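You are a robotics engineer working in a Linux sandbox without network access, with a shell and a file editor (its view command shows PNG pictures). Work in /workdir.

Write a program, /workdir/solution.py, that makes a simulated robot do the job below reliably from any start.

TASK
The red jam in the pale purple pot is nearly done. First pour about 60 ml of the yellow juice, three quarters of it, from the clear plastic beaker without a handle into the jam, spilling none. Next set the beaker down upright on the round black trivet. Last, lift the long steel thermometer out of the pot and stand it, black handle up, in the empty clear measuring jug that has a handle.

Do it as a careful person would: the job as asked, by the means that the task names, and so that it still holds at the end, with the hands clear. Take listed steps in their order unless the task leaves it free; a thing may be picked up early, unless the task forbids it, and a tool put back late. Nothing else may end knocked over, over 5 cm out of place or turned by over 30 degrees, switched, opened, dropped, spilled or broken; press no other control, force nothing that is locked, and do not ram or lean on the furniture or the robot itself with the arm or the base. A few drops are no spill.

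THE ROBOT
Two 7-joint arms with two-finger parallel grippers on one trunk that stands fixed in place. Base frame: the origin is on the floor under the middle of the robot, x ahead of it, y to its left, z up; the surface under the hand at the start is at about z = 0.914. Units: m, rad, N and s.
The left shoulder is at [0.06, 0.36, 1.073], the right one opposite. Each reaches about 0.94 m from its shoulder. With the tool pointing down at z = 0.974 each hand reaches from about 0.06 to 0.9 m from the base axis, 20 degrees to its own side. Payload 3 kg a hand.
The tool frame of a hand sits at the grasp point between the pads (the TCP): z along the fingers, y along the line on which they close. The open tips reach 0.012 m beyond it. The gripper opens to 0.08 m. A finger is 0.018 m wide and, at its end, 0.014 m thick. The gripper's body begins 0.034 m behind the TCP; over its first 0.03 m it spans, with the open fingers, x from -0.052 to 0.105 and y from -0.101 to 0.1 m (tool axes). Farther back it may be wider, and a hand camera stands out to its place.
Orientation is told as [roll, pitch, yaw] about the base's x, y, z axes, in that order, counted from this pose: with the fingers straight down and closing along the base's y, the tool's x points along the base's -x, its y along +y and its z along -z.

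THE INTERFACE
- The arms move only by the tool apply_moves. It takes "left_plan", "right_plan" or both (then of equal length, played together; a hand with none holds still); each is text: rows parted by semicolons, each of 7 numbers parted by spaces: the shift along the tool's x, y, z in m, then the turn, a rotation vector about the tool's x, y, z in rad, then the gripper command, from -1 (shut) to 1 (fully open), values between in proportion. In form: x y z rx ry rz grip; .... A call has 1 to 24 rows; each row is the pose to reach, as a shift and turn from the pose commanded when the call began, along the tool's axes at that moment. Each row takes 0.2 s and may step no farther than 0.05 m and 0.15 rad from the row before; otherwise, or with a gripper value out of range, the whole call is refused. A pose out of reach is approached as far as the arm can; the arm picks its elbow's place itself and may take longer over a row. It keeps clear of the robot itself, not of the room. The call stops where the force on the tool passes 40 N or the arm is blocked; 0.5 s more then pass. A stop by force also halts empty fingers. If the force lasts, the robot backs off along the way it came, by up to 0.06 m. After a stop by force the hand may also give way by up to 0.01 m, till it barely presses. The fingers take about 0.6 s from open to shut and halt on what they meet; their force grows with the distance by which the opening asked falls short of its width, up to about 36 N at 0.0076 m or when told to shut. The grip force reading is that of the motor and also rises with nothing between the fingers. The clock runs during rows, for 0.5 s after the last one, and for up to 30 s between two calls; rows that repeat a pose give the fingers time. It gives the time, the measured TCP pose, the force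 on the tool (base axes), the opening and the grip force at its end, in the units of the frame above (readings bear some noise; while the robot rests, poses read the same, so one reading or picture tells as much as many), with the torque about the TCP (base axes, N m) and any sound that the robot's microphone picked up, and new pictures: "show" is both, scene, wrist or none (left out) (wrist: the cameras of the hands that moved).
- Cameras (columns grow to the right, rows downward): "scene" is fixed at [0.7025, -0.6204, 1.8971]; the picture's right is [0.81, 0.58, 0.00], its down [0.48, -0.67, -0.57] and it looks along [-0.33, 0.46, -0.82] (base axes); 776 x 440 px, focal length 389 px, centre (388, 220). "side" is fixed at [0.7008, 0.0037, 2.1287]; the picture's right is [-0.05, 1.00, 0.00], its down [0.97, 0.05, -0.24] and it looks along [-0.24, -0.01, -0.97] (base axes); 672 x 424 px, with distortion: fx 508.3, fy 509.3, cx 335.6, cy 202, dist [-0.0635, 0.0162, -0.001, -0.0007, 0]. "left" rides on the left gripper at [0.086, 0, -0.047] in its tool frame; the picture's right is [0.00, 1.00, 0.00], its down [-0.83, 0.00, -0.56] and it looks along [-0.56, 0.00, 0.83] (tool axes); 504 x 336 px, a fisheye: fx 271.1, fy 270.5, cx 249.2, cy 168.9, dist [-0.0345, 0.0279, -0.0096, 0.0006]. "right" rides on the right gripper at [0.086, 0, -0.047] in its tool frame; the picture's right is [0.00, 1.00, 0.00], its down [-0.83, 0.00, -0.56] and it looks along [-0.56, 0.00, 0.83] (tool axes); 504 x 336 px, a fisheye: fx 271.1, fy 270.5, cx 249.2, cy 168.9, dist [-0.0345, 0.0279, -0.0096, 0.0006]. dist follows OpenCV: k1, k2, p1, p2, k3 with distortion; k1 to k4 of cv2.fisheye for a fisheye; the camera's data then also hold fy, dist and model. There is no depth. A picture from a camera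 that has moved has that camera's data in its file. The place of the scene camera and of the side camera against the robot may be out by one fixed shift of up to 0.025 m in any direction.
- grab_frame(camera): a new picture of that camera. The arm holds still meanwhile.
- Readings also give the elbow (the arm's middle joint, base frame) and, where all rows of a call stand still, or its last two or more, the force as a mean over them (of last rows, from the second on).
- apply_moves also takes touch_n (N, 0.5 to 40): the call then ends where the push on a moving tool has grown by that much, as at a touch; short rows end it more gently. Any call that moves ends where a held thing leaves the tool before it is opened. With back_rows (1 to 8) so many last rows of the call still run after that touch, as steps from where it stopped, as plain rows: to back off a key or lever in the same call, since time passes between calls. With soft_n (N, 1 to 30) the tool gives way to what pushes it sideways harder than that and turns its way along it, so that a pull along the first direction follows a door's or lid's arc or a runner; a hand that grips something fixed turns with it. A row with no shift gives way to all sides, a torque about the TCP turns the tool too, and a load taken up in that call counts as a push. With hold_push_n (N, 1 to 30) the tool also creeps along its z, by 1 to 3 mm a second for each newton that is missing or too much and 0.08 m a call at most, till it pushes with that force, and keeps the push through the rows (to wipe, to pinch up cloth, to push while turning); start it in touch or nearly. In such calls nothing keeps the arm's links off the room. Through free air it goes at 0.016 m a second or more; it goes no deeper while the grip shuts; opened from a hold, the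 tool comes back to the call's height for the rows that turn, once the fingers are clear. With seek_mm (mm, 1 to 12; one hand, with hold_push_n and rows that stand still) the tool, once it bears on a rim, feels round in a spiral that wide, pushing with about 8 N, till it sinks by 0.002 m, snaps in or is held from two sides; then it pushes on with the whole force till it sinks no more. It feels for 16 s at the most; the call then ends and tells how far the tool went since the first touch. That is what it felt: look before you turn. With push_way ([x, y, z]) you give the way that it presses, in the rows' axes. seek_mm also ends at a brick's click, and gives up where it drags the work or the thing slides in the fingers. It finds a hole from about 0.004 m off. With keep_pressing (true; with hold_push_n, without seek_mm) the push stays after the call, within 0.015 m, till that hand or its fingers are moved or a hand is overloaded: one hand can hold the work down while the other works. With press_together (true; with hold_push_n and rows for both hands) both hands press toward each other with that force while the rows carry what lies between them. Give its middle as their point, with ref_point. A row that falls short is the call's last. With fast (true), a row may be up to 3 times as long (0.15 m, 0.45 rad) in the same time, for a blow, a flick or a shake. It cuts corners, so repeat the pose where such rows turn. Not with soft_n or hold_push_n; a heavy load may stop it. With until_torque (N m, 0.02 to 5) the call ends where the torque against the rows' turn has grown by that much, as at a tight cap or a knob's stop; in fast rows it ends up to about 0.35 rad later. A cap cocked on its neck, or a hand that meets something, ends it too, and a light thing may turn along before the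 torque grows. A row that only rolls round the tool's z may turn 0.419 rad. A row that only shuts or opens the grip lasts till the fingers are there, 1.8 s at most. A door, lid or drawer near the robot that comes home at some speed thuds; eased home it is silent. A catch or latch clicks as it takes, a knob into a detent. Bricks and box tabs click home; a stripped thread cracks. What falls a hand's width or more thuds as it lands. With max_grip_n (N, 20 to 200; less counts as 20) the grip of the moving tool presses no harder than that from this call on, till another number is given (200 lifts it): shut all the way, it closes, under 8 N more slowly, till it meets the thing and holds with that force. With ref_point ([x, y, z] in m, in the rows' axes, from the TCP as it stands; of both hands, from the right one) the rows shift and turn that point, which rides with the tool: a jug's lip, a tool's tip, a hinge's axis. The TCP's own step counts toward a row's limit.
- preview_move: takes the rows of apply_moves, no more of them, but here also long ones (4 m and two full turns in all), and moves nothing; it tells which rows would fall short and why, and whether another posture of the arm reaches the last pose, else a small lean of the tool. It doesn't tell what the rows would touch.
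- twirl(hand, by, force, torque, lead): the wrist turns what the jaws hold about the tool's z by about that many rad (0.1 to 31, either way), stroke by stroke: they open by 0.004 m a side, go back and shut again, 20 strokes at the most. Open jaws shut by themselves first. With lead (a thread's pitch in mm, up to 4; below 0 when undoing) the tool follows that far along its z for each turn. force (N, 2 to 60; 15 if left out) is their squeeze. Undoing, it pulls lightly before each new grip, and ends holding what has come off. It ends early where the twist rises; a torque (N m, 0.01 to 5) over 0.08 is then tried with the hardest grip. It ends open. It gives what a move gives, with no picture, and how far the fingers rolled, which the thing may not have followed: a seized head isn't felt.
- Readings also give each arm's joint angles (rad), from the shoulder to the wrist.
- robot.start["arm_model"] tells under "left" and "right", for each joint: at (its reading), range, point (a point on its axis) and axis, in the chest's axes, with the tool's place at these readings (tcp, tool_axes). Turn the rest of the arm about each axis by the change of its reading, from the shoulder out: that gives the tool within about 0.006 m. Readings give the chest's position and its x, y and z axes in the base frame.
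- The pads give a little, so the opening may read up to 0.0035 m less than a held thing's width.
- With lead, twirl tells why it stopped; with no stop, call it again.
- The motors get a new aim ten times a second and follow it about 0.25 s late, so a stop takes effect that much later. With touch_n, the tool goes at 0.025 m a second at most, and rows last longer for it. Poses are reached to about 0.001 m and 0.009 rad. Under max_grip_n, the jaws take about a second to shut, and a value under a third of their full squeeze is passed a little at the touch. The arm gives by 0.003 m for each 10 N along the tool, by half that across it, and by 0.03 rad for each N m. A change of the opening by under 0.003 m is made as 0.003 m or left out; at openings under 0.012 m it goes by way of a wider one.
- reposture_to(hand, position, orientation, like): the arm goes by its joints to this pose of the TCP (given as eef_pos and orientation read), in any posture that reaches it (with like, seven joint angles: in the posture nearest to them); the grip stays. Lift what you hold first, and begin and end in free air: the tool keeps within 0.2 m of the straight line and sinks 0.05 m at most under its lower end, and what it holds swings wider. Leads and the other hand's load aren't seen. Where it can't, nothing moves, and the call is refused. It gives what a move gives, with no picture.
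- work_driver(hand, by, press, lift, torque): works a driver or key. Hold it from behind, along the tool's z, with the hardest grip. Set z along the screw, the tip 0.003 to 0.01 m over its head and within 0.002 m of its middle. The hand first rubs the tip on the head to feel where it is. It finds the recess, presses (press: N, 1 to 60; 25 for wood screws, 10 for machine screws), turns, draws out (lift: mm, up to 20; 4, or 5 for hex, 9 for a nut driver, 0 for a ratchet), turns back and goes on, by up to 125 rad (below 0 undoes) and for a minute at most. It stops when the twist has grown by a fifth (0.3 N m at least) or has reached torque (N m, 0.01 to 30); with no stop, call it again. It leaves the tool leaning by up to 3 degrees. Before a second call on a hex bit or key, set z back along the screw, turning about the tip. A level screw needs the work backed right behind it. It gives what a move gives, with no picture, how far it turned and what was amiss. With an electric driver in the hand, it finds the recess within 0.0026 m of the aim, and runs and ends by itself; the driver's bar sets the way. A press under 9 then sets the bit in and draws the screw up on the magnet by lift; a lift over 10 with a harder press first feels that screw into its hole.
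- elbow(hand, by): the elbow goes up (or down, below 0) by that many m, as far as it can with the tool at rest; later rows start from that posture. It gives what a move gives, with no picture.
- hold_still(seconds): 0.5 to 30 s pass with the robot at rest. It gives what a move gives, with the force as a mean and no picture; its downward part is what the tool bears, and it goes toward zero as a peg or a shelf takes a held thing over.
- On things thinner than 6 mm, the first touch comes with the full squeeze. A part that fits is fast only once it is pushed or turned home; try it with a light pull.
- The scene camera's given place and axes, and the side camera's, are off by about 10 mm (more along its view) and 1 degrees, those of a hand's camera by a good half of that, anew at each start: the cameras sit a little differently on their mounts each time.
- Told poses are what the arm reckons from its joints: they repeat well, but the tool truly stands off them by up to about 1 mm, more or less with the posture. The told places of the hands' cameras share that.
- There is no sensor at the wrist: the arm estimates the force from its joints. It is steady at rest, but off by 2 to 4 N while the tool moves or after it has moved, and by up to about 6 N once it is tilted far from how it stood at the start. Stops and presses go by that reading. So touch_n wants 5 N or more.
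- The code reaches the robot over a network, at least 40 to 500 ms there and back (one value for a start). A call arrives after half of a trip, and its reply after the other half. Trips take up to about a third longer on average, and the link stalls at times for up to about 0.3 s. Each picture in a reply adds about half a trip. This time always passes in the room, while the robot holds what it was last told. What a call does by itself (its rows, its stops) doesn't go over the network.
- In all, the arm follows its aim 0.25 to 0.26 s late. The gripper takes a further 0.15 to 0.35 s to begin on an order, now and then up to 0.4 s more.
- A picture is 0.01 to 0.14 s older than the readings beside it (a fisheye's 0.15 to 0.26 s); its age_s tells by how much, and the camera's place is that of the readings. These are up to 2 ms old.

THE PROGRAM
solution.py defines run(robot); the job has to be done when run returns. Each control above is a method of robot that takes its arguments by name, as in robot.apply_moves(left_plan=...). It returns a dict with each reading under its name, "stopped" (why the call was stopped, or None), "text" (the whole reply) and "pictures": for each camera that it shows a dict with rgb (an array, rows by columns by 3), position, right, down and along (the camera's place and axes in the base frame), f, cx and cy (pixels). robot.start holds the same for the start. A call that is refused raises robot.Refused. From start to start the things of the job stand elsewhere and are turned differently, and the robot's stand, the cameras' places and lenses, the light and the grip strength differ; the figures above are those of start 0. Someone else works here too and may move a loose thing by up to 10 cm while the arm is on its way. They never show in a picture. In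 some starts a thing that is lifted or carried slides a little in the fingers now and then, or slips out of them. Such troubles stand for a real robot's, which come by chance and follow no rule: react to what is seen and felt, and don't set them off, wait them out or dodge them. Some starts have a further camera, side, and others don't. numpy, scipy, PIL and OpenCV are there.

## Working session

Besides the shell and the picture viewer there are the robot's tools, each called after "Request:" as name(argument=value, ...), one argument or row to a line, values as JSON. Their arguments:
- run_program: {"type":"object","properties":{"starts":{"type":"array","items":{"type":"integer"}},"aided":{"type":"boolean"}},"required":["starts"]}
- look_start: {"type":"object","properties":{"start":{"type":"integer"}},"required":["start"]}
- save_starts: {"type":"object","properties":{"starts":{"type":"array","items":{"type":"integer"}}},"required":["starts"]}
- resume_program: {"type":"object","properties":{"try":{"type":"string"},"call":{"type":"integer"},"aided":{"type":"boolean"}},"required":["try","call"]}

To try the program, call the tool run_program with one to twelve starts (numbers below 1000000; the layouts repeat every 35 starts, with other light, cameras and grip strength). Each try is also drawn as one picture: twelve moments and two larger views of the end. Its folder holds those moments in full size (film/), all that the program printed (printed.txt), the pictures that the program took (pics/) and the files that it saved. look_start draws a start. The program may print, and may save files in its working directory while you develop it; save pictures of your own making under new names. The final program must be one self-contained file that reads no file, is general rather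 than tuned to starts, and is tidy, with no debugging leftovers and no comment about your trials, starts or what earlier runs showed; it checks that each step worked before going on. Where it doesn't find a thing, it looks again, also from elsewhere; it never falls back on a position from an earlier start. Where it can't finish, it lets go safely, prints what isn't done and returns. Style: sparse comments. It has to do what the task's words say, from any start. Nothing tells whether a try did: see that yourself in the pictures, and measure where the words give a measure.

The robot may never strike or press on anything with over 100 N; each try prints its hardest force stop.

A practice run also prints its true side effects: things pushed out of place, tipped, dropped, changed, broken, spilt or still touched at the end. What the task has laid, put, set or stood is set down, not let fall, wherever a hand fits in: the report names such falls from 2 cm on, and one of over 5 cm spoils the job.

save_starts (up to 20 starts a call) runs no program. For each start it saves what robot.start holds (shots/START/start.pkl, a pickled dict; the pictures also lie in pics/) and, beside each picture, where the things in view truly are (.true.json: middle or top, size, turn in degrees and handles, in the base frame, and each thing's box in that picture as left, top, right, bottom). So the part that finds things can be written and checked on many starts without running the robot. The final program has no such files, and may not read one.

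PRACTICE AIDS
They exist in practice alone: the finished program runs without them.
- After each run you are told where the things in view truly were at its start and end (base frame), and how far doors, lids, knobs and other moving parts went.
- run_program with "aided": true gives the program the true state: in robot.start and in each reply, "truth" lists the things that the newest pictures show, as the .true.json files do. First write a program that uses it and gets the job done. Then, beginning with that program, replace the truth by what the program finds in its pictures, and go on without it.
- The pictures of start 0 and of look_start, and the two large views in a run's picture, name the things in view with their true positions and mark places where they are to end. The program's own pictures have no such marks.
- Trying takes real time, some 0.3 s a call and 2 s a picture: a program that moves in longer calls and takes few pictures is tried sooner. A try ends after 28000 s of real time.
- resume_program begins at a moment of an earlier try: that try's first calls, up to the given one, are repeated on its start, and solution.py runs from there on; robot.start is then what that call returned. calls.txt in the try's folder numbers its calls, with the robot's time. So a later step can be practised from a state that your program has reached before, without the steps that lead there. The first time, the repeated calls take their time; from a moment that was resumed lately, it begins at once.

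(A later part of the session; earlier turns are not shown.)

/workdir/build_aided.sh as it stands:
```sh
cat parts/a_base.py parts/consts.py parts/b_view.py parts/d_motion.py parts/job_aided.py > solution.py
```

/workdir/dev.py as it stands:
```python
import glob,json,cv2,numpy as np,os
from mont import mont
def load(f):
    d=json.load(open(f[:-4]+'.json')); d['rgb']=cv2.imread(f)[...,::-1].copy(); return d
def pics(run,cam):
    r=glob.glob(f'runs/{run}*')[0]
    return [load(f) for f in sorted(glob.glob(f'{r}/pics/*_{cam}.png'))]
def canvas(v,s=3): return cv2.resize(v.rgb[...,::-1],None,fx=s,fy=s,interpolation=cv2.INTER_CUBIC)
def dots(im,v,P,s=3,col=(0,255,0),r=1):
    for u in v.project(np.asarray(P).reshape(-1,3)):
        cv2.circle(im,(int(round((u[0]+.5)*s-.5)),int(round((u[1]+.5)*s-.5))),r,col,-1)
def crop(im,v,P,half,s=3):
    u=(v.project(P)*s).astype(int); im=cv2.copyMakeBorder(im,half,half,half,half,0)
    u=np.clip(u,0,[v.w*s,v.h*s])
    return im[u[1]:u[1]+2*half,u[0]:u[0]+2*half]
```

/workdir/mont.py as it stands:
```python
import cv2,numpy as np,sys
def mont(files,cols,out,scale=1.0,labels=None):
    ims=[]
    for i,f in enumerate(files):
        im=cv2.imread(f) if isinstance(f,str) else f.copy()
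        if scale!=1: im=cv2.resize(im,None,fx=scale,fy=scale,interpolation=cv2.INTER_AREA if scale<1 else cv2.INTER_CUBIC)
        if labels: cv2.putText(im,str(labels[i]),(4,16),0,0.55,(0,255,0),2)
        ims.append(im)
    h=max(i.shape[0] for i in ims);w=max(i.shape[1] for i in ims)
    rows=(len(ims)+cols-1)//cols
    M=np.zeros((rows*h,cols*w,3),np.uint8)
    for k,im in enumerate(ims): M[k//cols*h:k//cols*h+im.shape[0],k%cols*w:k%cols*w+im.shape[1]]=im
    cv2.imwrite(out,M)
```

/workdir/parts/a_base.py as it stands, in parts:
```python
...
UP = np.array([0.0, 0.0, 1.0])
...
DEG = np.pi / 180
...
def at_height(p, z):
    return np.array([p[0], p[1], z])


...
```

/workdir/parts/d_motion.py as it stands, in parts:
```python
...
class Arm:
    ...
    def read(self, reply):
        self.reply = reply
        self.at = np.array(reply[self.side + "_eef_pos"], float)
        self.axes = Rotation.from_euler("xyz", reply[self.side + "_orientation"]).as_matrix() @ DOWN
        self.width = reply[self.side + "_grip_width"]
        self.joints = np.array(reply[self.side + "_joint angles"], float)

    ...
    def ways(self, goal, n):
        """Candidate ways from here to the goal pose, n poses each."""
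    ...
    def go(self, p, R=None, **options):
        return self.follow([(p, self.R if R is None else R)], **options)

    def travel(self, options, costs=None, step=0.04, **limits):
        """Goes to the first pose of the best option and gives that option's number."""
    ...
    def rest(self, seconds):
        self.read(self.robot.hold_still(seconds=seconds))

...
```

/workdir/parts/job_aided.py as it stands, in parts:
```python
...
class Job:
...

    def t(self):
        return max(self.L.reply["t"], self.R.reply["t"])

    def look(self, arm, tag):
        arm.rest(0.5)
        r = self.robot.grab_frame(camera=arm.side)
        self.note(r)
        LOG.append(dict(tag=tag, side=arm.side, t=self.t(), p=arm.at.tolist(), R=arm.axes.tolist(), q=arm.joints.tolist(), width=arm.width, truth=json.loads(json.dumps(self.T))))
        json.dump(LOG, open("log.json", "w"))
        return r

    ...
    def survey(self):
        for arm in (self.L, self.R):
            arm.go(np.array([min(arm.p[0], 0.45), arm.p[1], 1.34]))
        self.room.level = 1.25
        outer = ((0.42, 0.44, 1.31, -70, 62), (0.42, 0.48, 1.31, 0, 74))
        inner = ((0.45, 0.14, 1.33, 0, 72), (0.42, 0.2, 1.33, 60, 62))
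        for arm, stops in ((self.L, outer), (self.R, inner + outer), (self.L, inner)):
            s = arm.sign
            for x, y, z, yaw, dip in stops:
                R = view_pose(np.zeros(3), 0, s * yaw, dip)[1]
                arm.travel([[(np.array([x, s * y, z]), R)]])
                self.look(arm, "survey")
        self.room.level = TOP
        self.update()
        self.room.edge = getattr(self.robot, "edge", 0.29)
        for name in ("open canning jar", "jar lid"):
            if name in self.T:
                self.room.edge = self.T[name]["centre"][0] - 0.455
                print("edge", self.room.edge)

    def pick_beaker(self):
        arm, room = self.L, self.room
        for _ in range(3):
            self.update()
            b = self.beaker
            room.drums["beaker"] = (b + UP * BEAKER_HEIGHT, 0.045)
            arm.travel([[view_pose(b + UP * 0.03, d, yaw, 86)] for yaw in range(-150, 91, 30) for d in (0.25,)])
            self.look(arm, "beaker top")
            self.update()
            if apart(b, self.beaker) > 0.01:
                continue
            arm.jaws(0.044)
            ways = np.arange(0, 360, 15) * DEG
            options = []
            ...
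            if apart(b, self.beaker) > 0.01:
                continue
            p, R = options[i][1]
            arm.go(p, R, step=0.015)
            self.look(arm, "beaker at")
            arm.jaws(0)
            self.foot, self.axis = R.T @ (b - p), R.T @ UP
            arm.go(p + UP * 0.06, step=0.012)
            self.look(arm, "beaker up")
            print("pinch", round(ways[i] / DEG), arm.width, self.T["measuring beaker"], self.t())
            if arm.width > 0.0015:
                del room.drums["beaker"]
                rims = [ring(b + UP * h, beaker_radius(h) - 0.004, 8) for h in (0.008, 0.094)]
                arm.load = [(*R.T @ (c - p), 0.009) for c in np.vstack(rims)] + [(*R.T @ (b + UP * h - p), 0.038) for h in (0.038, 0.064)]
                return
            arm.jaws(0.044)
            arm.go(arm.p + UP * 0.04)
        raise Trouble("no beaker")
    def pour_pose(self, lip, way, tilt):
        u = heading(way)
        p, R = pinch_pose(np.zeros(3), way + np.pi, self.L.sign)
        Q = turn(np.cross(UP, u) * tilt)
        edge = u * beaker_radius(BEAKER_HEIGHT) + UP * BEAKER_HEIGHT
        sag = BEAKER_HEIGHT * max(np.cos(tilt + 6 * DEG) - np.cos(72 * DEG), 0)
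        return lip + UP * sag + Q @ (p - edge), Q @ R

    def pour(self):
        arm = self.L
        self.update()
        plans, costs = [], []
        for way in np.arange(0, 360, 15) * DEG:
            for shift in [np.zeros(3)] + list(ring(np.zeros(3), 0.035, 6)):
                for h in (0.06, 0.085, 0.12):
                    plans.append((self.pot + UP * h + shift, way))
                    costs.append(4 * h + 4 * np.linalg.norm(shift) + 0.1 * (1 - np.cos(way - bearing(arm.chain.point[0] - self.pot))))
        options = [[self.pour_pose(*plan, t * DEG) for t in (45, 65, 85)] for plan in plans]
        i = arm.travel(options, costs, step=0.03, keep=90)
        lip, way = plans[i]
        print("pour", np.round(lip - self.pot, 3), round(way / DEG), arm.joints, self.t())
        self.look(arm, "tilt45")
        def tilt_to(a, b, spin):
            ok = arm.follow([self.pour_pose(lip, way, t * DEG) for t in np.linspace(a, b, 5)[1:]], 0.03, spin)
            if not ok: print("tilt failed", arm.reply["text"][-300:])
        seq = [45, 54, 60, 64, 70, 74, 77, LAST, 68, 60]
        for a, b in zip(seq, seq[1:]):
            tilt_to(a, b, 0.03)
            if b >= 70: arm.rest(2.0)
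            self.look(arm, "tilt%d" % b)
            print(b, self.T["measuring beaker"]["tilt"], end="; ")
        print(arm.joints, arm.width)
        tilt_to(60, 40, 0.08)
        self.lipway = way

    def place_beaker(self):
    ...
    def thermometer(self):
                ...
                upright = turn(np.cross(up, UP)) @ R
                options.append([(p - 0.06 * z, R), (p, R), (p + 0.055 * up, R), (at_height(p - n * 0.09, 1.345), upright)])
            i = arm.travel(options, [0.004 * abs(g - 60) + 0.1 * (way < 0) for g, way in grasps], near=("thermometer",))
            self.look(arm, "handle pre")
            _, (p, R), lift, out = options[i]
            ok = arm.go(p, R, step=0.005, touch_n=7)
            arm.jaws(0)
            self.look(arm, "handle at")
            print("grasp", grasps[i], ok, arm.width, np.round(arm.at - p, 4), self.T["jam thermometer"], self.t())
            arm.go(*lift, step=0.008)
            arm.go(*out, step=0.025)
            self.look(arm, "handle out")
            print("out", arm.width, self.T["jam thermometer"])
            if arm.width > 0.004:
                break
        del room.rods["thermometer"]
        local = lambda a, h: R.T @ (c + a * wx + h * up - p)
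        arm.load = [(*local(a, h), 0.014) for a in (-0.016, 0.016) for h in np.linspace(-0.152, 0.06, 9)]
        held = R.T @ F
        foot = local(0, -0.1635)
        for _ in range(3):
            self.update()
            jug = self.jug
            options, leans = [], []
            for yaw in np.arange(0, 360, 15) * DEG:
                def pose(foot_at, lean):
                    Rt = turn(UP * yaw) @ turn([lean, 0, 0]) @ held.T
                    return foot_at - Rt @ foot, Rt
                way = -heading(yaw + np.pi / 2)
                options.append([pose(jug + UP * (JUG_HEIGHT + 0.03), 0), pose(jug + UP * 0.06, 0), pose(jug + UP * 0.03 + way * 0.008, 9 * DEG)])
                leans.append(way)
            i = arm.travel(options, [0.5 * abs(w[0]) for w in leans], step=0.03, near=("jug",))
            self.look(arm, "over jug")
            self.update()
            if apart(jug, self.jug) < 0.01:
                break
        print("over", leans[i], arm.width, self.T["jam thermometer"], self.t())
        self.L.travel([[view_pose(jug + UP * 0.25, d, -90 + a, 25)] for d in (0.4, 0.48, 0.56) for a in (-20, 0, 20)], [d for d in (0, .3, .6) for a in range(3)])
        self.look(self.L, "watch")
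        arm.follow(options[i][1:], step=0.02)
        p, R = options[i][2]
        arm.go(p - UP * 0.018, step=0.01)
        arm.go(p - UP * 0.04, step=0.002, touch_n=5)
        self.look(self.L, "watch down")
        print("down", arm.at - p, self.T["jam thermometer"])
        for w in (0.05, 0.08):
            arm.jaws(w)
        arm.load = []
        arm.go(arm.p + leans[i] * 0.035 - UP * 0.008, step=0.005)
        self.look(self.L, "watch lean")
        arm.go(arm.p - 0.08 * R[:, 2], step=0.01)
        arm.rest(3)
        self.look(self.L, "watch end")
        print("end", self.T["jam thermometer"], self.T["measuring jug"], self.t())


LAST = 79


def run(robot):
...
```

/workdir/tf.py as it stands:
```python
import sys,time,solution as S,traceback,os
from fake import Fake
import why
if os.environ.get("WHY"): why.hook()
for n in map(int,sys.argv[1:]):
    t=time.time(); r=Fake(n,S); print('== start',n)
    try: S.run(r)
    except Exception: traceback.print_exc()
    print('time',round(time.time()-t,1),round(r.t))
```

View /workdir/runs/009_start18/film.png

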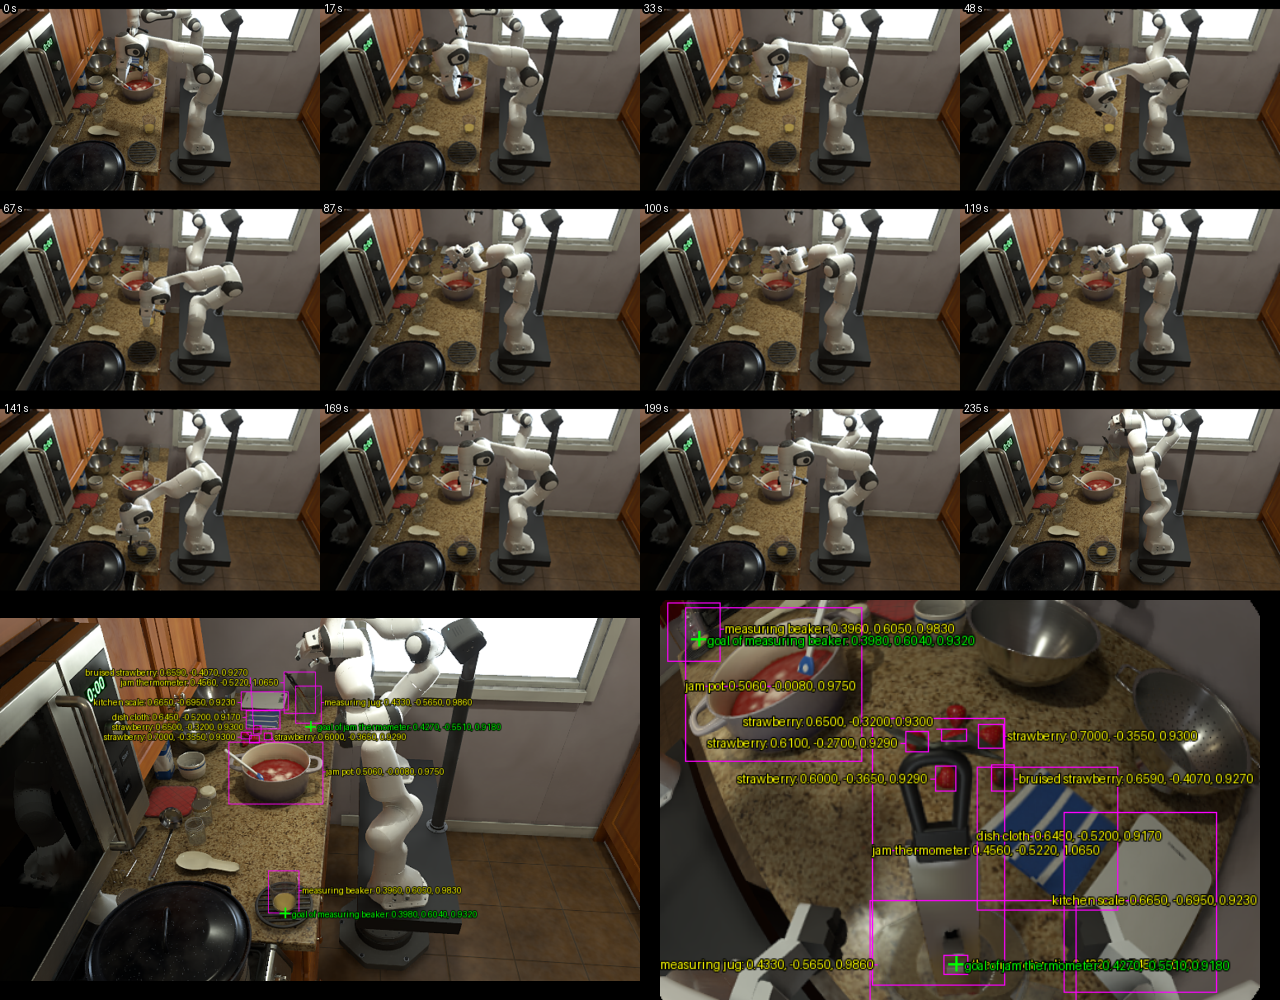

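```bash
cd /workdir && python - <<'EOF'
s=open('parts/job_aided.py').read()
s=s.replace('self.room.edge = getattr(self.robot, "edge", 0.29)','self.room.edge = 0.29')
s=s.replace('''                print("edge", self.room.edge)''','''        print("edge", self.room.edge, "jar lid" in self.T or "open canning jar" in self.T)''')
s=s.replace('''        arm.go(arm.p + leans[i] * 0.035 - UP * 0.008, step=0.005)
        self.look(self.L, "watch lean")
''','''        self.look(arm, "released")
''')
s=s.replace("way * 0.008, 9 * DEG)","way * 0.014, 6.5 * DEG)")
s=s.replace('''        self.look(self.L, "watch end")''','''        self.look(arm, "end")''')
s=s.replace('''        self.look(self.L, "watch down")
''','')
s=s.replace('''print("pinch", round(ways[i] / DEG), arm.width, self.T["measuring beaker"], self.t())''','''print("pinch", round(ways[i] / DEG), arm.width, self.b("measuring beaker"), self.t())''')
s=s.replace('self.T["jam thermometer"], self.t())','self.b("jam thermometer"), self.t())').replace('self.T["jam thermometer"])','self.b("jam thermometer"))').replace('''self.T["jam thermometer"], self.T["measuring jug"], self.t())''','''self.b("jam thermometer"), self.t())''')
s=s.replace('''    def t(self):''','''    def b(self, name):
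        t = self.T[name]
        return t.get("centre"), t.get("yaw"), t.get("tilt")

    def t(self):''')
s=s.replace('''            self.look(arm, "beaker up")
''','''            arm.load = [(0, 0, 0, 0)]
            self.look(arm, "beaker up")
            arm.load = []
''')
s=s.replace('''        seq = [45, 54, 60, 64, 70, 74, 77, LAST, 68, 60]
''','''        seq = [45, 54, 60, 64, 45] if MODE == "full" else [45, 54, 60, 64, 70, 74, 77, LAST, 68, 60, 45]
''')
s=s.replace('''        tilt_to(60, 40, 0.08)
        self.lipway = way
''','''        if MODE:
            plans = [(at_height(self.spot, z) + d, w) for w in np.arange(0, 360, 20) * DEG for z in (1.15, 1.2) for d in (np.zeros(3), np.array([0, 0.08, 0]))]
            i = arm.travel([[self.pour_pose(*plan, t * DEG) for t in (45, 72, 98)] for plan in plans], step=0.03, keep=90)
            lip, way = plans[i]
            tilt_to(45, 98, 0.05)
            arm.rest(5)
            self.look(arm, "dumped")
            tilt_to(98, 45, 0.08)
''')
s=s.replace("            b = self.beaker\n","            b = self.spot = self.beaker\n")
s=s.replace("LAST = 79\n","LAST = 79\nMODE = 'full'\n")
s=s.replace('''        print(arm.joints, arm.width)
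''','''        print(arm.width)
''').replace("round(way / DEG), arm.joints, self.t())","round(way / DEG), self.t())")
open('parts/job_aided.py','w').write(s)
EOF
sh build_aided.sh; python tf.py 3 | cut -c1-150
```

```text
== start 3
edge 0.29 False
pinch 0 0.003 ([0.35, 0.24, 0.965], -90.0, 0) 45.50000000000007
pour [0.   0.   0.06] 210 49.40000000000012
54 0; 60 0; 64 0; 45 0; 0.003
down [-1.29250040e-05  7.68234800e-06 -1.99877998e-02] 86.10000000000045
grasp (60, 1) True 0.006 [-0. -0.  0.] ([0.519, -0.051, 1.08], -106.0, 8) 115.90000000000074
out 0.006 ([0.519, -0.051, 1.08], -106.0, 8)
over [ 1.8369702e-16  1.0000000e+00 -0.0000000e+00] 0.006 ([0.519, -0.051, 1.08], -106.0, 8) 125.60000000000085
down [-9.32602623e-06 -1.79983540e-06 -4.00078541e-02] ([0.519, -0.051, 1.08], -106.0, 8)
end ([0.519, -0.051, 1.08], -106.0, 8) 146.4000000000003
time 10.6 146
```

Request:
run_program(
  starts=[0,1,2,3,4,5,12,13],
  aided=true,
)

```text
start 0: the program ran to its end; ended at 172 s after 132 calls; force stops 0; side effects: beaker tipped; spilled 80 ml or g; spilled 80 ml, and the words allow no drop; something was spilt; picture: runs/010_start0/film.png
truly, at the start (base frame, m): measuring beaker middle [0.409, 0.172, 0.965], turned -84.0 degrees; jam pot middle [0.549, -0.129, 0.975], turned 3.0 degrees; trivet top [0.448, 0.469, 0.932], turned -57.0 degrees; jam thermometer middle [0.586, 0.004, 1.08], turned -16.0 degrees; measuring jug top [0.501, -0.487, 0.918], turned -166.0 degrees; dotted spatula middle [0.448, -0.166, 1.015], turned 111.0 degrees; thermometer clip middle [0.59, 0.004, 1.024], turned to -7.7 degrees (shut -19.0, open 25.0)
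truly, at the end (base frame, m): measuring beaker middle [0.679, 0.148, 0.954], turned -136.0 degrees; jam pot middle [0.549, -0.129, 0.975], turned 3.0 degrees; trivet top [0.448, 0.469, 0.932], turned -57.0 degrees; jam thermometer middle [0.472, -0.515, 1.082], turned -45.0 degrees; measuring jug top [0.501, -0.487, 0.918], turned -166.0 degrees; thermometer clip middle [0.484, -0.509, 1.028], turned to -19.0 degrees (shut -19.0, open 25.0); measuring jug middle [0.487, -0.491, 0.986], turned -166.0 degrees; dotted spatula middle [0.448, -0.166, 1.015], turned 111.0 degrees; strawberry middle [0.65, -0.415, 0.929], turned 111.0 degrees; dish cloth middle [0.695, -0.57, 0.917], its own corners [[0.616, -0.496, 0.915], [0.616, -0.503, 0.917], [0.62, -0.502, 0.918], [0.624, -0.499, 0.92]], 26% lying open; kitchen scale tare button middle [0.629, -0.8, 0.933], slid to -0.0 (shut 0.0, open 0.002); bruised strawberry middle [0.71, -0.457, 0.927], turned -113.0 degrees; kitchen scale middle [0.715, -0.745, 0.923], turned -90.0 degrees; strawberry middle [0.7, -0.37, 0.93], turned -23.0 degrees; strawberry middle [0.66, -0.32, 0.929], turned -90.0 degrees
truly, parts that move: thermometer clip turns from -19 (shut) to 25 (open) degrees: -7.7 at the start, -19 to -7.7 on the way, -19 at the end; dial turns from 0 (shut) to 355 (open) degrees: 0 at the start, 0 to 0 on the way, 0 at the end; drawer cabinet top drawer slides from 0 (shut) to 400 (open) mm: 0 at the start, 0 to 0 on the way, 0 at the end; front right burner knob turns from 0 (shut) to 165 (open) degrees: 0 at the start, 0 to 0 on the way, 0 at the end; back right burner knob turns from 0 (shut) to 165 (open) degrees: 0 at the start, 0 to 0 on the way, 0 at the end; kitchen scale tare button slides from 0 (shut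) to 2 (open) mm: -0 at the start, -0 to -0 on the way, -0 at the end
edge 0.29 False
pinch 90 0.0045 ([0.409, 0.172, 1.025], -84.0, 1) 49.2
pour [-0.017 -0.03   0.085] 195 57.5
54 53; 60 59; 64 63; 45 44; 0.004
tilt failed 
left joints allow a turn about the tool's z of: [3.316, -3.665]
chest position: [0.0001, -0.0001, 1.0728]
chest axes: [[1.0, -0.0001, 0.0], [0.0001, 1.0, -0.0001], [0.0, 0.0001, 1.0]]
heard: thud
stopped in row 13 (left hand): the held thing left the tool; the commanded pose is now the measured one
down [ 0.00026657 -0.00018862 -0.0203    ] 101.2
grasp (80, 1) True 0.0377 [ 0.0005 -0.0006 -0.002 ] ([0.586, 0.004, 1.08], -16.0, 8) 138.1
out 0.013 ([0.566, -0.072, 1.226], -19.0, 2)
over [-0.70710678 -0.70710678 -0.        ] 0.013 ([0.495, -0.489, 1.245], -47.0, 2) 149.2
down [ 0.00027233  0.00057233 -0.01663547] ([0.494, -0.491, 1.245], -47.0, 1)
end ([0.472, -0.515, 1.082], -45.0, 8) 171.8

start 1: the program ran to its end; ended at 191 s after 132 calls; force stops 0; side effects: spilled 80 ml or g; spilled 80 ml, and the words allow no drop; something was spilt; picture: runs/010_start1/film.png
truly, at the start (base frame, m): measuring beaker middle [0.42, 0.203, 0.965], turned 87.0 degrees; jam pot middle [0.43, -0.078, 0.975], turned -7.0 degrees; trivet top [0.381, 0.389, 0.932], turned 33.0 degrees; jam thermometer middle [0.491, 0.046, 1.08], turned -27.0 degrees; measuring jug top [0.429, -0.484, 0.918], turned -145.0 degrees; thermometer clip middle [0.495, 0.046, 1.024], turned to -7.7 degrees (shut -19.0, open 25.0); dotted spatula middle [0.324, -0.096, 1.015], turned 100.0 degrees; jar lid middle [0.745, 0.13, 0.994], turned -80.0 degrees; open canning jar middle [0.745, 0.23, 0.956], turned -60.0 degrees; capped canning jar middle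 [0.745, 0.13, 0.956], turned -80.0 degrees
truly, at the end (base frame, m): measuring beaker middle [0.382, 0.389, 0.983], turned 58.0 degrees; jam pot middle [0.43, -0.078, 0.975], turned -7.0 degrees; trivet top [0.381, 0.389, 0.932], turned 33.0 degrees; jam thermometer middle [0.434, -0.442, 1.081], turned -179.0 degrees; measuring jug top [0.429, -0.484, 0.918], turned -145.0 degrees; thermometer clip middle [0.43, -0.455, 1.028], turned to -19.0 degrees (shut -19.0, open 25.0); measuring jug middle [0.417, -0.493, 0.986], turned -145.0 degrees; strawberry middle [0.61, -0.37, 0.929], turned -90.0 degrees; strawberry middle [0.6, -0.465, 0.929], turned 111.0 degrees; dotted spatula middle [0.324, -0.096, 1.015], turned 101.0 degrees; strawberry middle [0.65, -0.42, 0.93], turned -23.0 degrees; strawberry middle [0.69, -0.386, 0.927], turned 46.0 degrees; bruised strawberry middle [0.659, -0.507, 0.927], turned -113.0 degrees; strawberry middle [0.7, -0.455, 0.93], turned 178.0 degrees; dish cloth middle [0.645, -0.62, 0.917], its own corners [[0.566, -0.546, 0.915], [0.566, -0.553, 0.917], [0.57, -0.552, 0.918], [0.574, -0.549, 0.92]], 26% lying open
truly, parts that move: thermometer clip turns from -19 (shut) to 25 (open) degrees: -7.7 at the start, -19 to -7.7 on the way, -19 at the end; drawer cabinet top drawer slides from 0 (shut) to 400 (open) mm: 0 at the start, 0 to 0 on the way, 0 at the end; dial turns from 0 (shut) to 355 (open) degrees: 0 at the start, 0 to 0 on the way, 0 at the end; front right burner knob turns from 0 (shut) to 165 (open) degrees: 0 at the start, 0 to 0 on the way, 0 at the end; back right burner knob turns from 0 (shut) to 165 (open) degrees: 0 at the start, 0 to 0 on the way, 0 at the end; cooktop light key slides from 0 (shut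) to 2 (open) mm: -0 at the start, -0 to -0 on the way, -0 at the end
edge 0.29 True
pinch 90 0.0046 ([0.42, 0.203, 1.026], 88.0, 1) 58.4
pour [-0.035  0.     0.06 ] 270 66.3
54 53; 60 59; 64 63; 45 44; 0.0046
down [-5.00000000e-05  3.79560985e-04 -9.60000000e-03] 112.5
grasp (70, 1) True 0.0376 [-0.0005  0.0004  0.0016] ([0.491, 0.046, 1.08], -27.0, 8) 153.2
out 0.0376 ([0.458, -0.02, 1.234], -27.0, 0)
over [ 1.8369702e-16  1.0000000e+00 -0.0000000e+00] 0.0376 ([0.434, -0.485, 1.252], 180.0, 1) 166.7
down [ 0.0003      0.00072572 -0.02383547] ([0.434, -0.484, 1.252], 180.0, 1)
end ([0.434, -0.442, 1.081], -179.0, 9) 191.1

start 2: the program ran to its end; ended at 179 s after 145 calls; force stops 0; side effects: spilled 80 ml or g; spilled 80 ml, and the words allow no drop; something was spilt; picture: runs/010_start2/film.png
truly, at the start (base frame, m): measuring beaker middle [0.358, 0.117, 0.965], turned -76.0 degrees; jam pot middle [0.395, -0.162, 0.975], turned 3.0 degrees; trivet top [0.328, 0.316, 0.932], turned -73.0 degrees; jam thermometer middle [0.433, -0.029, 1.08], turned -17.0 degrees; measuring jug top [0.311, -0.604, 0.918], turned -37.0 degrees; thermometer clip middle [0.437, -0.029, 1.024], turned to -7.7 degrees (shut -19.0, open 25.0); dotted spatula middle [0.294, -0.198, 1.015], turned 110.0 degrees; jar lid middle [0.695, 0.13, 0.994], turned -80.0 degrees; strawberry middle [0.56, -0.37, 0.929], turned -90.0 degrees; dial middle [0.705, 0.015, 0.962], turned to 0.0 degrees (shut 0.0, open 355.0); strawberry middle [0.6, -0.42, 0.93], turned -23.0 degrees; strawberry middle [0.64, -0.386, 0.927], turned 46.0 degrees; skimmer middle [0.942, -0.28, 1.257], turned -175.0 degrees
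truly, at the end (base frame, m): measuring beaker middle [0.327, 0.316, 0.983], turned -167.0 degrees; jam pot middle [0.395, -0.162, 0.975], turned 3.0 degrees; trivet top [0.328, 0.316, 0.932], turned -73.0 degrees; jam thermometer middle [0.33, -0.568, 1.081], turned 155.0 degrees; measuring jug top [0.311, -0.604, 0.918], turned -37.0 degrees; measuring jug middle [0.323, -0.613, 0.986], turned -37.0 degrees; strawberry middle [0.55, -0.465, 0.929], turned 111.0 degrees; strawberry middle [0.56, -0.37, 0.929], turned -90.0 degrees; bruised strawberry middle [0.61, -0.507, 0.927], turned -113.0 degrees; strawberry middle [0.6, -0.42, 0.93], turned -23.0 degrees; dotted spatula middle [0.294, -0.198, 1.015], turned 111.0 degrees; dish cloth middle [0.595, -0.62, 0.917], its own corners [[0.516, -0.546, 0.915], [0.516, -0.553, 0.917], [0.52, -0.552, 0.918], [0.524, -0.549, 0.92]], 26% lying open; strawberry middle [0.65, -0.455, 0.93], turned 178.0 degrees; strawberry middle [0.64, -0.386, 0.927], turned 46.0 degrees
truly, parts that move: thermometer clip turns from -19 (shut) to 25 (open) degrees: -7.7 at the start, -19 to -7.7 on the way, -19 at the end; dial turns from 0 (shut) to 355 (open) degrees: 0 at the start, 0 to 0 on the way, 0 at the end; drawer cabinet top drawer slides from 0 (shut) to 400 (open) mm: 0 at the start, 0 to 0 on the way, 0 at the end; kitchen scale tare button slides from 0 (shut) to 2 (open) mm: -0 at the start, -0 to -0 on the way, -0 at the end; cooktop light key slides from 0 (shut) to 2 (open) mm: -0 at the start, -0 to -0 on the way, -0 at the end; microwave start key slides from 0 (shut) to 2 (open) mm: -0 at the start, -0 to -0 on the way, -0 at the end; microwave stop key slides from 0 (shut) to 2 (open) mm: -0 at the start, -0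 to -0 on the way, -0 at the end
edge 0.23999999999999994 True
pinch 90 0.0028 ([0.357, 0.118, 1.025], -77.0, 1) 51.8
pour [-0.018 -0.03   0.085] 180 60.0
54 52; 60 59; 64 62; 45 44; 0.0028
down [ 1.0e-04 -1.0e-04 -9.9e-03] 103.3
grasp (70, 1) True 0.0381 [-0.0006  0.0006  0.0014] ([0.433, -0.029, 1.08], -17.0, 8) 142.7
out 0.0378 ([0.412, -0.1, 1.234], -17.0, 0)
over [ 0.5        0.8660254 -0.       ] 0.0378 ([0.313, -0.606, 1.251], 150.0, 1) 156.9
down [-0.00023714  0.00026453 -0.02243547] ([0.314, -0.607, 1.251], 150.0, 1)
end ([0.33, -0.568, 1.081], 155.0, 9) 179.1

start 3: the program ran to its end; ended at 176 s after 133 calls; force stops 0; side effects: spilled 80 ml or g; spilled 80 ml, and the words allow no drop; something was spilt; picture: runs/010_start3/film.png
truly, at the start (base frame, m): measuring beaker middle [0.35, 0.24, 0.965], turned -90.0 degrees; jam pot middle [0.385, -0.015, 0.975], turned -87.0 degrees; trivet top [0.384, 0.587, 0.932], turned 93.0 degrees; jam thermometer middle [0.519, -0.051, 1.08], turned -106.0 degrees; measuring jug top [0.421, -0.466, 0.918], turned -170.0 degrees; dotted spatula middle [0.348, 0.085, 1.015], turned 21.0 degrees; strawberry middle [0.56, -0.27, 0.929], turned -90.0 degrees; strawberry middle [0.6, -0.32, 0.93], turned -23.0 degrees; strawberry middle [0.64, -0.286, 0.927], turned 46.0 degrees; strawberry middle [0.55, -0.365, 0.929], turned 111.0 degrees
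truly, at the end (base frame, m): measuring beaker middle [0.385, 0.586, 0.983], turned -28.0 degrees; jam pot middle [0.385, -0.015, 0.975], turned -87.0 degrees; trivet top [0.384, 0.587, 0.932], turned 93.0 degrees; jam thermometer middle [0.425, -0.425, 1.081], turned 179.0 degrees; measuring jug top [0.421, -0.466, 0.918], turned -170.0 degrees; measuring jug middle [0.407, -0.469, 0.986], turned -170.0 degrees; strawberry middle [0.55, -0.365, 0.929], turned 111.0 degrees; strawberry middle [0.56, -0.27, 0.929], turned -90.0 degrees; strawberry middle [0.6, -0.32, 0.93], turned -23.0 degrees; bruised strawberry middle [0.61, -0.407, 0.927], turned -113.0 degrees; strawberry middle [0.65, -0.355, 0.93], turned 178.0 degrees; dish cloth middle [0.595, -0.52, 0.917], its own corners [[0.516, -0.446, 0.915], [0.516, -0.453, 0.917], [0.52, -0.452, 0.918], [0.524, -0.449, 0.92]], 26% lying open; strawberry middle [0.64, -0.286, 0.927], turned 46.0 degrees; dotted spatula middle [0.348, 0.085, 1.015], turned 22.0 degrees
truly, parts that move: thermometer clip turns from -19 (shut) to 25 (open) degrees: -7.7 at the start, -7.7 to -7.7 on the way, -7.7 at the end; dial turns from 0 (shut) to 355 (open) degrees: 0 at the start, 0 to 0 on the way, 0 at the end; drawer cabinet top drawer slides from 0 (shut) to 400 (open) mm: 0 at the start, 0 to 0 on the way, 0 at the end; front right burner knob turns from 0 (shut) to 165 (open) degrees: 0 at the start, 0 to 0 on the way, 0 at the end; back right burner knob turns from 0 (shut) to 165 (open) degrees: 0 at the start, 0 to 0 on the way, 0 at the end; kitchen scale tare button slides from 0 (shut) to 2 (open) mm: -0 at the start, -0 to -0 on the way, -0 at the end
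edge 0.23999999999999994 True
pinch 0 0.0029 ([0.35, 0.24, 1.026], -90.0, 1) 55.0
pour [0.   0.   0.06] 210 62.2
54 53; 60 59; 64 63; 45 44; 0.0029
down [ 0.00035     0.00017956 -0.01      ] 105.3
grasp (60, 1) True 0.0376 [-0.     -0.0004  0.0006] ([0.519, -0.051, 1.08], -106.0, 8) 141.8
out 0.0374 ([0.447, -0.03, 1.234], -106.0, 0)
over [ 1.8369702e-16  1.0000000e+00 -0.0000000e+00] 0.0374 ([0.424, -0.465, 1.252], 180.0, 1) 154.2
down [-0.0005      0.00042572 -0.02433547] ([0.424, -0.465, 1.252], 180.0, 1)
end ([0.425, -0.425, 1.081], 179.0, 9) 176.0

start 4: the program ran to its end; ended at 38 s after 59 calls; force stops 0; side effects: none; picture: runs/010_start4/film.png
truly, at the start (base frame, m): measuring beaker middle [0.642, 0.231, 0.965], turned -118.0 degrees; jam pot middle [0.482, -0.045, 0.975], turned -81.0 degrees; trivet top [0.462, 0.432, 0.932], turned -94.0 degrees; jam thermometer middle [0.619, -0.067, 1.08], turned -100.0 degrees; measuring jug top [0.433, -0.449, 0.918], turned -20.0 degrees; dotted spatula middle [0.434, 0.051, 1.015], turned 27.0 degrees
truly, at the end (base frame, m): measuring beaker middle [0.642, 0.231, 0.965], turned -118.0 degrees; jam pot middle [0.482, -0.045, 0.975], turned -81.0 degrees; trivet top [0.462, 0.432, 0.932], turned -94.0 degrees; jam thermometer middle [0.619, -0.067, 1.08], turned -100.0 degrees; measuring jug top [0.433, -0.449, 0.918], turned -20.0 degrees; measuring jug middle [0.447, -0.454, 0.986], turned -20.0 degrees; dotted spatula middle [0.434, 0.051, 1.015], turned 27.0 degrees
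edge 0.29 False
TROUBLE the left arm has no free way ['  File "solution.py", line 726, in run', '    job.pick_beaker()', '    ~~~~~~~~~~~~~~~^^', '  File "solution.py", line 530, in pick_beaker', '    arm.travel([[view_pose(b + UP * 0.03, d, yaw, 86)] for yaw in range(-150, 91, 30) for d in (0.25,)])', '    ~~~~~~~~~~^^^^^^^^^^^^^^^^^^^^^^^^^^^^^^^^^^^^^^^^^^^^^^^^^^^^^^^^^^^^^^^^^^^^^^^^^^^^^^^^^^^^^^^^^^', '  File "solution.py", line 422, in travel']

start 5: the program ran to its end; ended at 219 s after 133 calls; force stops 0; side effects: spilled 80 ml or g; spilled 80 ml, and the words allow no drop; something was spilt; picture: runs/010_start5/film.png
truly, at the start (base frame, m): measuring beaker middle [0.386, 0.184, 0.965], turned -78.0 degrees; jam pot middle [0.513, -0.033, 0.975], turned -3.0 degrees; trivet top [0.386, 0.457, 0.932], turned 10.0 degrees; jam thermometer middle [0.563, 0.096, 1.08], turned -22.0 degrees; measuring jug top [0.429, -0.522, 0.918], turned 118.0 degrees; dotted spatula middle [0.409, -0.06, 1.015], turned 105.0 degrees; thermometer clip middle [0.567, 0.096, 1.024], turned to -7.7 degrees (shut -19.0, open 25.0); trivet middle [0.386, 0.457, 0.923], turned 10.0 degrees; jar lid middle [0.745, 0.18, 0.994], turned -80.0 degrees; strawberry middle [0.61, -0.32, 0.929], turned -90.0 degrees; open canning jar middle [0.745, 0.28, 0.956], turned -60.0 degrees
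truly, at the end (base frame, m): measuring beaker middle [0.386, 0.456, 0.983], turned -101.0 degrees; jam pot middle [0.513, -0.033, 0.975], turned -3.0 degrees; trivet top [0.386, 0.457, 0.932], turned 10.0 degrees; jam thermometer middle [0.427, -0.477, 1.082], turned -178.0 degrees; measuring jug top [0.426, -0.517, 0.918], turned 119.0 degrees; thermometer clip middle [0.423, -0.487, 1.028], turned to -19.0 degrees (shut -19.0, open 25.0); measuring jug middle [0.419, -0.504, 0.986], turned 119.0 degrees; strawberry middle [0.6, -0.415, 0.929], turned 111.0 degrees; strawberry middle [0.61, -0.32, 0.929], turned -90.0 degrees; strawberry middle [0.65, -0.37, 0.93], turned -23.0 degrees; bruised strawberry middle [0.66, -0.457, 0.927], turned -113.0 degrees; strawberry middle [0.7, -0.405, 0.93], turned 178.0 degrees; strawberry middle [0.69, -0.336, 0.927], turned 46.0 degrees; dish cloth middle [0.645, -0.57, 0.917], its own corners [[0.566, -0.496, 0.915], [0.566, -0.503, 0.917], [0.57, -0.502, 0.918], [0.574, -0.499, 0.92]], 26% lying open; dotted spatula middle [0.409, -0.059, 1.015], turned 106.0 degrees; wide cabinet drawer middle [0.509, -0.346, 0.764], slid to 0.0 (shut 0.0, open 0.4)
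truly, parts that move: thermometer clip turns from -19 (shut) to 25 (open) degrees: -7.7 at the start, -19 to -7.7 on the way, -19 at the end; dial turns from 0 (shut) to 355 (open) degrees: 0 at the start, 0 to 0 on the way, 0 at the end; drawer cabinet top drawer slides from 0 (shut) to 400 (open) mm: 0 at the start, 0 to 0 on the way, 0 at the end; front right burner knob turns from 0 (shut) to 165 (open) degrees: 0 at the start, 0 to 0 on the way, 0 at the end; back right burner knob turns from 0 (shut) to 165 (open) degrees: 0 at the start, 0 to 0 on the way, 0 at the end; kitchen scale tare button slides from 0 (shut) to 2 (open) mm: -0 at the start, -0 to -0 on the way, -0 at the end; wide cabinet drawer slides from 0 (shut) to 400 (open) mm: 0 at the start, 0 to 0 on the way, 0 at the end
edge 0.29 True
pinch 60 0.004 ([0.386, 0.184, 1.026], -77.0, 1) 66.6
pour [-0.018 -0.03   0.085] 195 75.3
54 53; 60 58; 64 62; 45 44; 0.003
down [ 0.00066878 -0.00039001 -0.0096    ] 126.4
grasp (80, 1) True 0.0145 [ 0.001   0.0004 -0.0012] ([0.563, 0.092, 1.081], -23.0, 7) 173.0
out 0.0123 ([0.536, 0.02, 1.236], -25.0, 1)
over [ 1.8369702e-16  1.0000000e+00 -0.0000000e+00] 0.0118 ([0.43, -0.512, 1.254], 177.0, 2) 190.8
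down [-0.0006      0.00012572 -0.02543547] ([0.431, -0.51, 1.254], 178.0, 2)
end ([0.427, -0.477, 1.082], -178.0, 5) 218.4

start 12: the program ran to its end; ended at 190 s after 135 calls; force stops 0; side effects: spilled 80 ml or g; spilled 80 ml, and the words allow no drop; something was spilt; picture: runs/010_start12/film.png
truly, at the start (base frame, m): measuring beaker middle [0.592, 0.244, 0.965], turned -15.0 degrees; jam pot middle [0.477, -0.028, 0.975], turned 0.0 degrees; trivet top [0.427, 0.584, 0.932], turned -82.0 degrees; jam thermometer middle [0.521, 0.103, 1.08], turned -19.0 degrees; measuring jug top [0.466, -0.465, 0.918], turned -132.0 degrees; dotted spatula middle [0.375, -0.059, 1.015], turned 108.0 degrees; thermometer clip middle [0.525, 0.103, 1.024], turned to -7.7 degrees (shut -19.0, open 25.0); strawberry middle [0.66, -0.27, 0.929], turned -90.0 degrees
truly, at the end (base frame, m): measuring beaker middle [0.427, 0.584, 0.983], turned 144.0 degrees; jam pot middle [0.477, -0.028, 0.975], turned 0.0 degrees; trivet top [0.427, 0.584, 0.932], turned -82.0 degrees; jam thermometer middle [0.471, -0.421, 1.081], turned -179.0 degrees; measuring jug top [0.466, -0.465, 0.918], turned -132.0 degrees; thermometer clip middle [0.467, -0.436, 1.028], turned to -19.0 degrees (shut -19.0, open 25.0); measuring jug middle [0.456, -0.476, 0.986], turned -132.0 degrees; strawberry middle [0.65, -0.365, 0.929], turned 111.0 degrees; strawberry middle [0.66, -0.27, 0.929], turned -90.0 degrees; dotted spatula middle [0.375, -0.059, 1.015], turned 108.0 degrees; strawberry middle [0.7, -0.32, 0.93], turned -23.0 degrees; bruised strawberry middle [0.709, -0.407, 0.927], turned -113.0 degrees; strawberry middle [0.75, -0.355, 0.93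], turned 178.0 degrees; strawberry middle [0.74, -0.286, 0.927], turned 46.0 degrees; dish cloth middle [0.695, -0.52, 0.917], its own corners [[0.616, -0.446, 0.915], [0.616, -0.453, 0.917], [0.62, -0.452, 0.918], [0.624, -0.449, 0.92]], 26% lying open
truly, parts that move: thermometer clip turns from -19 (shut) to 25 (open) degrees: -7.7 at the start, -19 to -7.7 on the way, -19 at the end; dial turns from 0 (shut) to 355 (open) degrees: 0 at the start, 0 to 0 on the way, 0 at the end; front right burner knob turns from 0 (shut) to 165 (open) degrees: 0 at the start, 0 to 0 on the way, 0 at the end; back right burner knob turns from 0 (shut) to 165 (open) degrees: 0 at the start, 0 to 0 on the way, 0 at the end; kitchen scale tare button slides from 0 (shut) to 2 (open) mm: -0 at the start, -0 to -0 on the way, -0 at the end
edge 0.29 False
pinch 120 0.0043 ([0.592, 0.244, 1.025], -15.0, 1) 53.9
pour [-0.035  0.     0.06 ] 195 64.2
54 53; 60 59; 64 63; 45 44; 0.0043
down [ 1.97789533e-04 -2.13629018e-05 -9.90000000e-03] 111.4
grasp (80, 1) True 0.0382 [-0.001  -0.0004 -0.0014] ([0.521, 0.103, 1.08], -19.0, 8) 153.3
out 0.0382 ([0.497, 0.034, 1.235], -19.0, 1)
over [ 1.8369702e-16  1.0000000e+00 -0.0000000e+00] 0.0381 ([0.47, -0.466, 1.254], 180.0, 0) 167.2
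down [ 0.0002      0.00012572 -0.02653547] ([0.47, -0.466, 1.254], 180.0, 0)
end ([0.471, -0.421, 1.081], -179.0, 10) 190.0

start 13: the program ran to its end; ended at 174 s after 132 calls; force stops 0; side effects: spilled 80 ml or g; spilled 80 ml, and the words allow no drop; something was spilt; picture: runs/010_start13/film.png
truly, at the start (base frame, m): measuring beaker middle [0.359, 0.21, 0.965], turned 93.0 degrees; jam pot middle [0.442, -0.058, 0.975], turned -91.0 degrees; trivet top [0.431, 0.419, 0.932], turned 161.0 degrees; jam thermometer middle [0.573, -0.104, 1.08], turned -110.0 degrees; measuring jug top [0.379, -0.427, 0.918], turned -81.0 degrees; dotted spatula middle [0.412, 0.045, 1.015], turned 17.0 degrees
truly, at the end (base frame, m): measuring beaker middle [0.431, 0.42, 0.983], turned 87.0 degrees; jam pot middle [0.442, -0.058, 0.975], turned -91.0 degrees; trivet top [0.431, 0.419, 0.932], turned 161.0 degrees; jam thermometer middle [0.389, -0.382, 1.064], turned 158.0 degrees; measuring jug top [0.379, -0.427, 0.918], turned -81.0 degrees; thermometer clip middle [0.376, -0.414, 1.02], turned to -19.0 degrees (shut -19.0, open 25.0); measuring jug middle [0.381, -0.442, 0.986], turned -81.0 degrees; strawberry middle [0.61, -0.32, 0.929], turned -90.0 degrees; strawberry middle [0.6, -0.415, 0.929], turned 111.0 degrees; dotted spatula middle [0.412, 0.045, 1.015], turned 17.0 degrees; strawberry middle [0.65, -0.37, 0.93], turned -23.0 degrees; strawberry middle [0.69, -0.336, 0.927], turned 46.0 degrees; bruised strawberry middle [0.659, -0.457, 0.927], turned -113.0 degrees; strawberry middle [0.7, -0.405, 0.93], turned 178.0 degrees
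truly, parts that move: thermometer clip turns from -19 (shut) to 25 (open) degrees: -7.7 at the start, -19 to -7.7 on the way, -19 at the end; drawer cabinet top drawer slides from 0 (shut) to 400 (open) mm: 0 at the start, 0 to 0 on the way, 0 at the end; dial turns from 0 (shut) to 355 (open) degrees: 0 at the start, 0 to 0 on the way, 0 at the end; front right burner knob turns from 0 (shut) to 165 (open) degrees: 0 at the start, 0 to 0 on the way, 0 at the end; wide cabinet drawer slides from 0 (shut) to 400 (open) mm: 0 at the start, 0 to 0 on the way, 0 at the end
edge 0.29 True
pinch 45 0.0047 ([0.359, 0.21, 1.026], 93.0, 1) 53.1
pour [0.    0.    0.085] 210 60.7
54 53; 60 59; 64 63; 45 44; 0.0047
down [-3.12177236e-05  5.09986764e-04 -9.70000000e-03] 103.4
grasp (60, 1) True 0.0378 [-0.0003  0.0005 -0.0001] ([0.573, -0.104, 1.08], -110.0, 8) 139.2
out 0.0375 ([0.504, -0.079, 1.235], -110.0, 1)
over [ 1.8369702e-16  1.0000000e+00 -0.0000000e+00] 0.0375 ([0.383, -0.428, 1.252], 180.0, 0) 151.1
down [-4.00000000e-04  2.57178207e-05 -2.46354744e-02] ([0.383, -0.428, 1.252], 180.0, 0)
end ([0.389, -0.382, 1.064], 158.0, 33) 173.8
```

```bash
cd /workdir && cat >> dev.py <<'EOF'
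def shots(run):
    """list of (log entry, pic) of an aided run"""
    r=glob.glob(f'runs/{run}')[0]
    f=glob.glob(f'{r}/**/log.json',recursive=True)[0]
    L=json.load(open(f))
    fs=sorted(x for x in glob.glob(f'{r}/pics/*.png') if not os.path.basename(x).startswith('000_'))
    assert len(fs)==len(L),(len(fs),len(L))
    for e,f in zip(L,fs): e['file']=f; e['p']=np.array(e['p']); e['R']=np.array(e['R'])
    return L
def tagged(run,*tags): return [e for e in shots(run) if e['tag'] in tags]
EOF
ls runs/010_start0 runs/010_start0/pics | head -30; python - <<'EOF'
import sys; sys.path.insert(0,'/workdir')
from dev import *
fs=[];lb=[]
for s in (0,5,13):
    for e in tagged(f'010_start{s}','handle pre','handle at','handle out','released','end')[:]:
        if s!=13 and e['tag'] in('released','end'): continue
        if s==13 and e['tag'] in('handle pre','handle out'): continue
        fs.append(e['file']); lb.append(f"{s} {e['tag']}")
mont(fs,3,'v/a.png',1,lb)
EOF
```

```text
runs/010_start0:
calls.txt
film
film.png
log.json
pics
printed.txt
solution.py

runs/010_start0/pics:
000_left.json
000_left.png
000_right.json
000_right.png
000_scene.json
000_scene.png
000_side.json
000_side.png
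007_left.json
007_left.png
011_left.json
011_left.png
016_right.json
016_right.png
020_right.json
020_right.png
025_right.json
025_right.png
029_right.json
029_right.png
```

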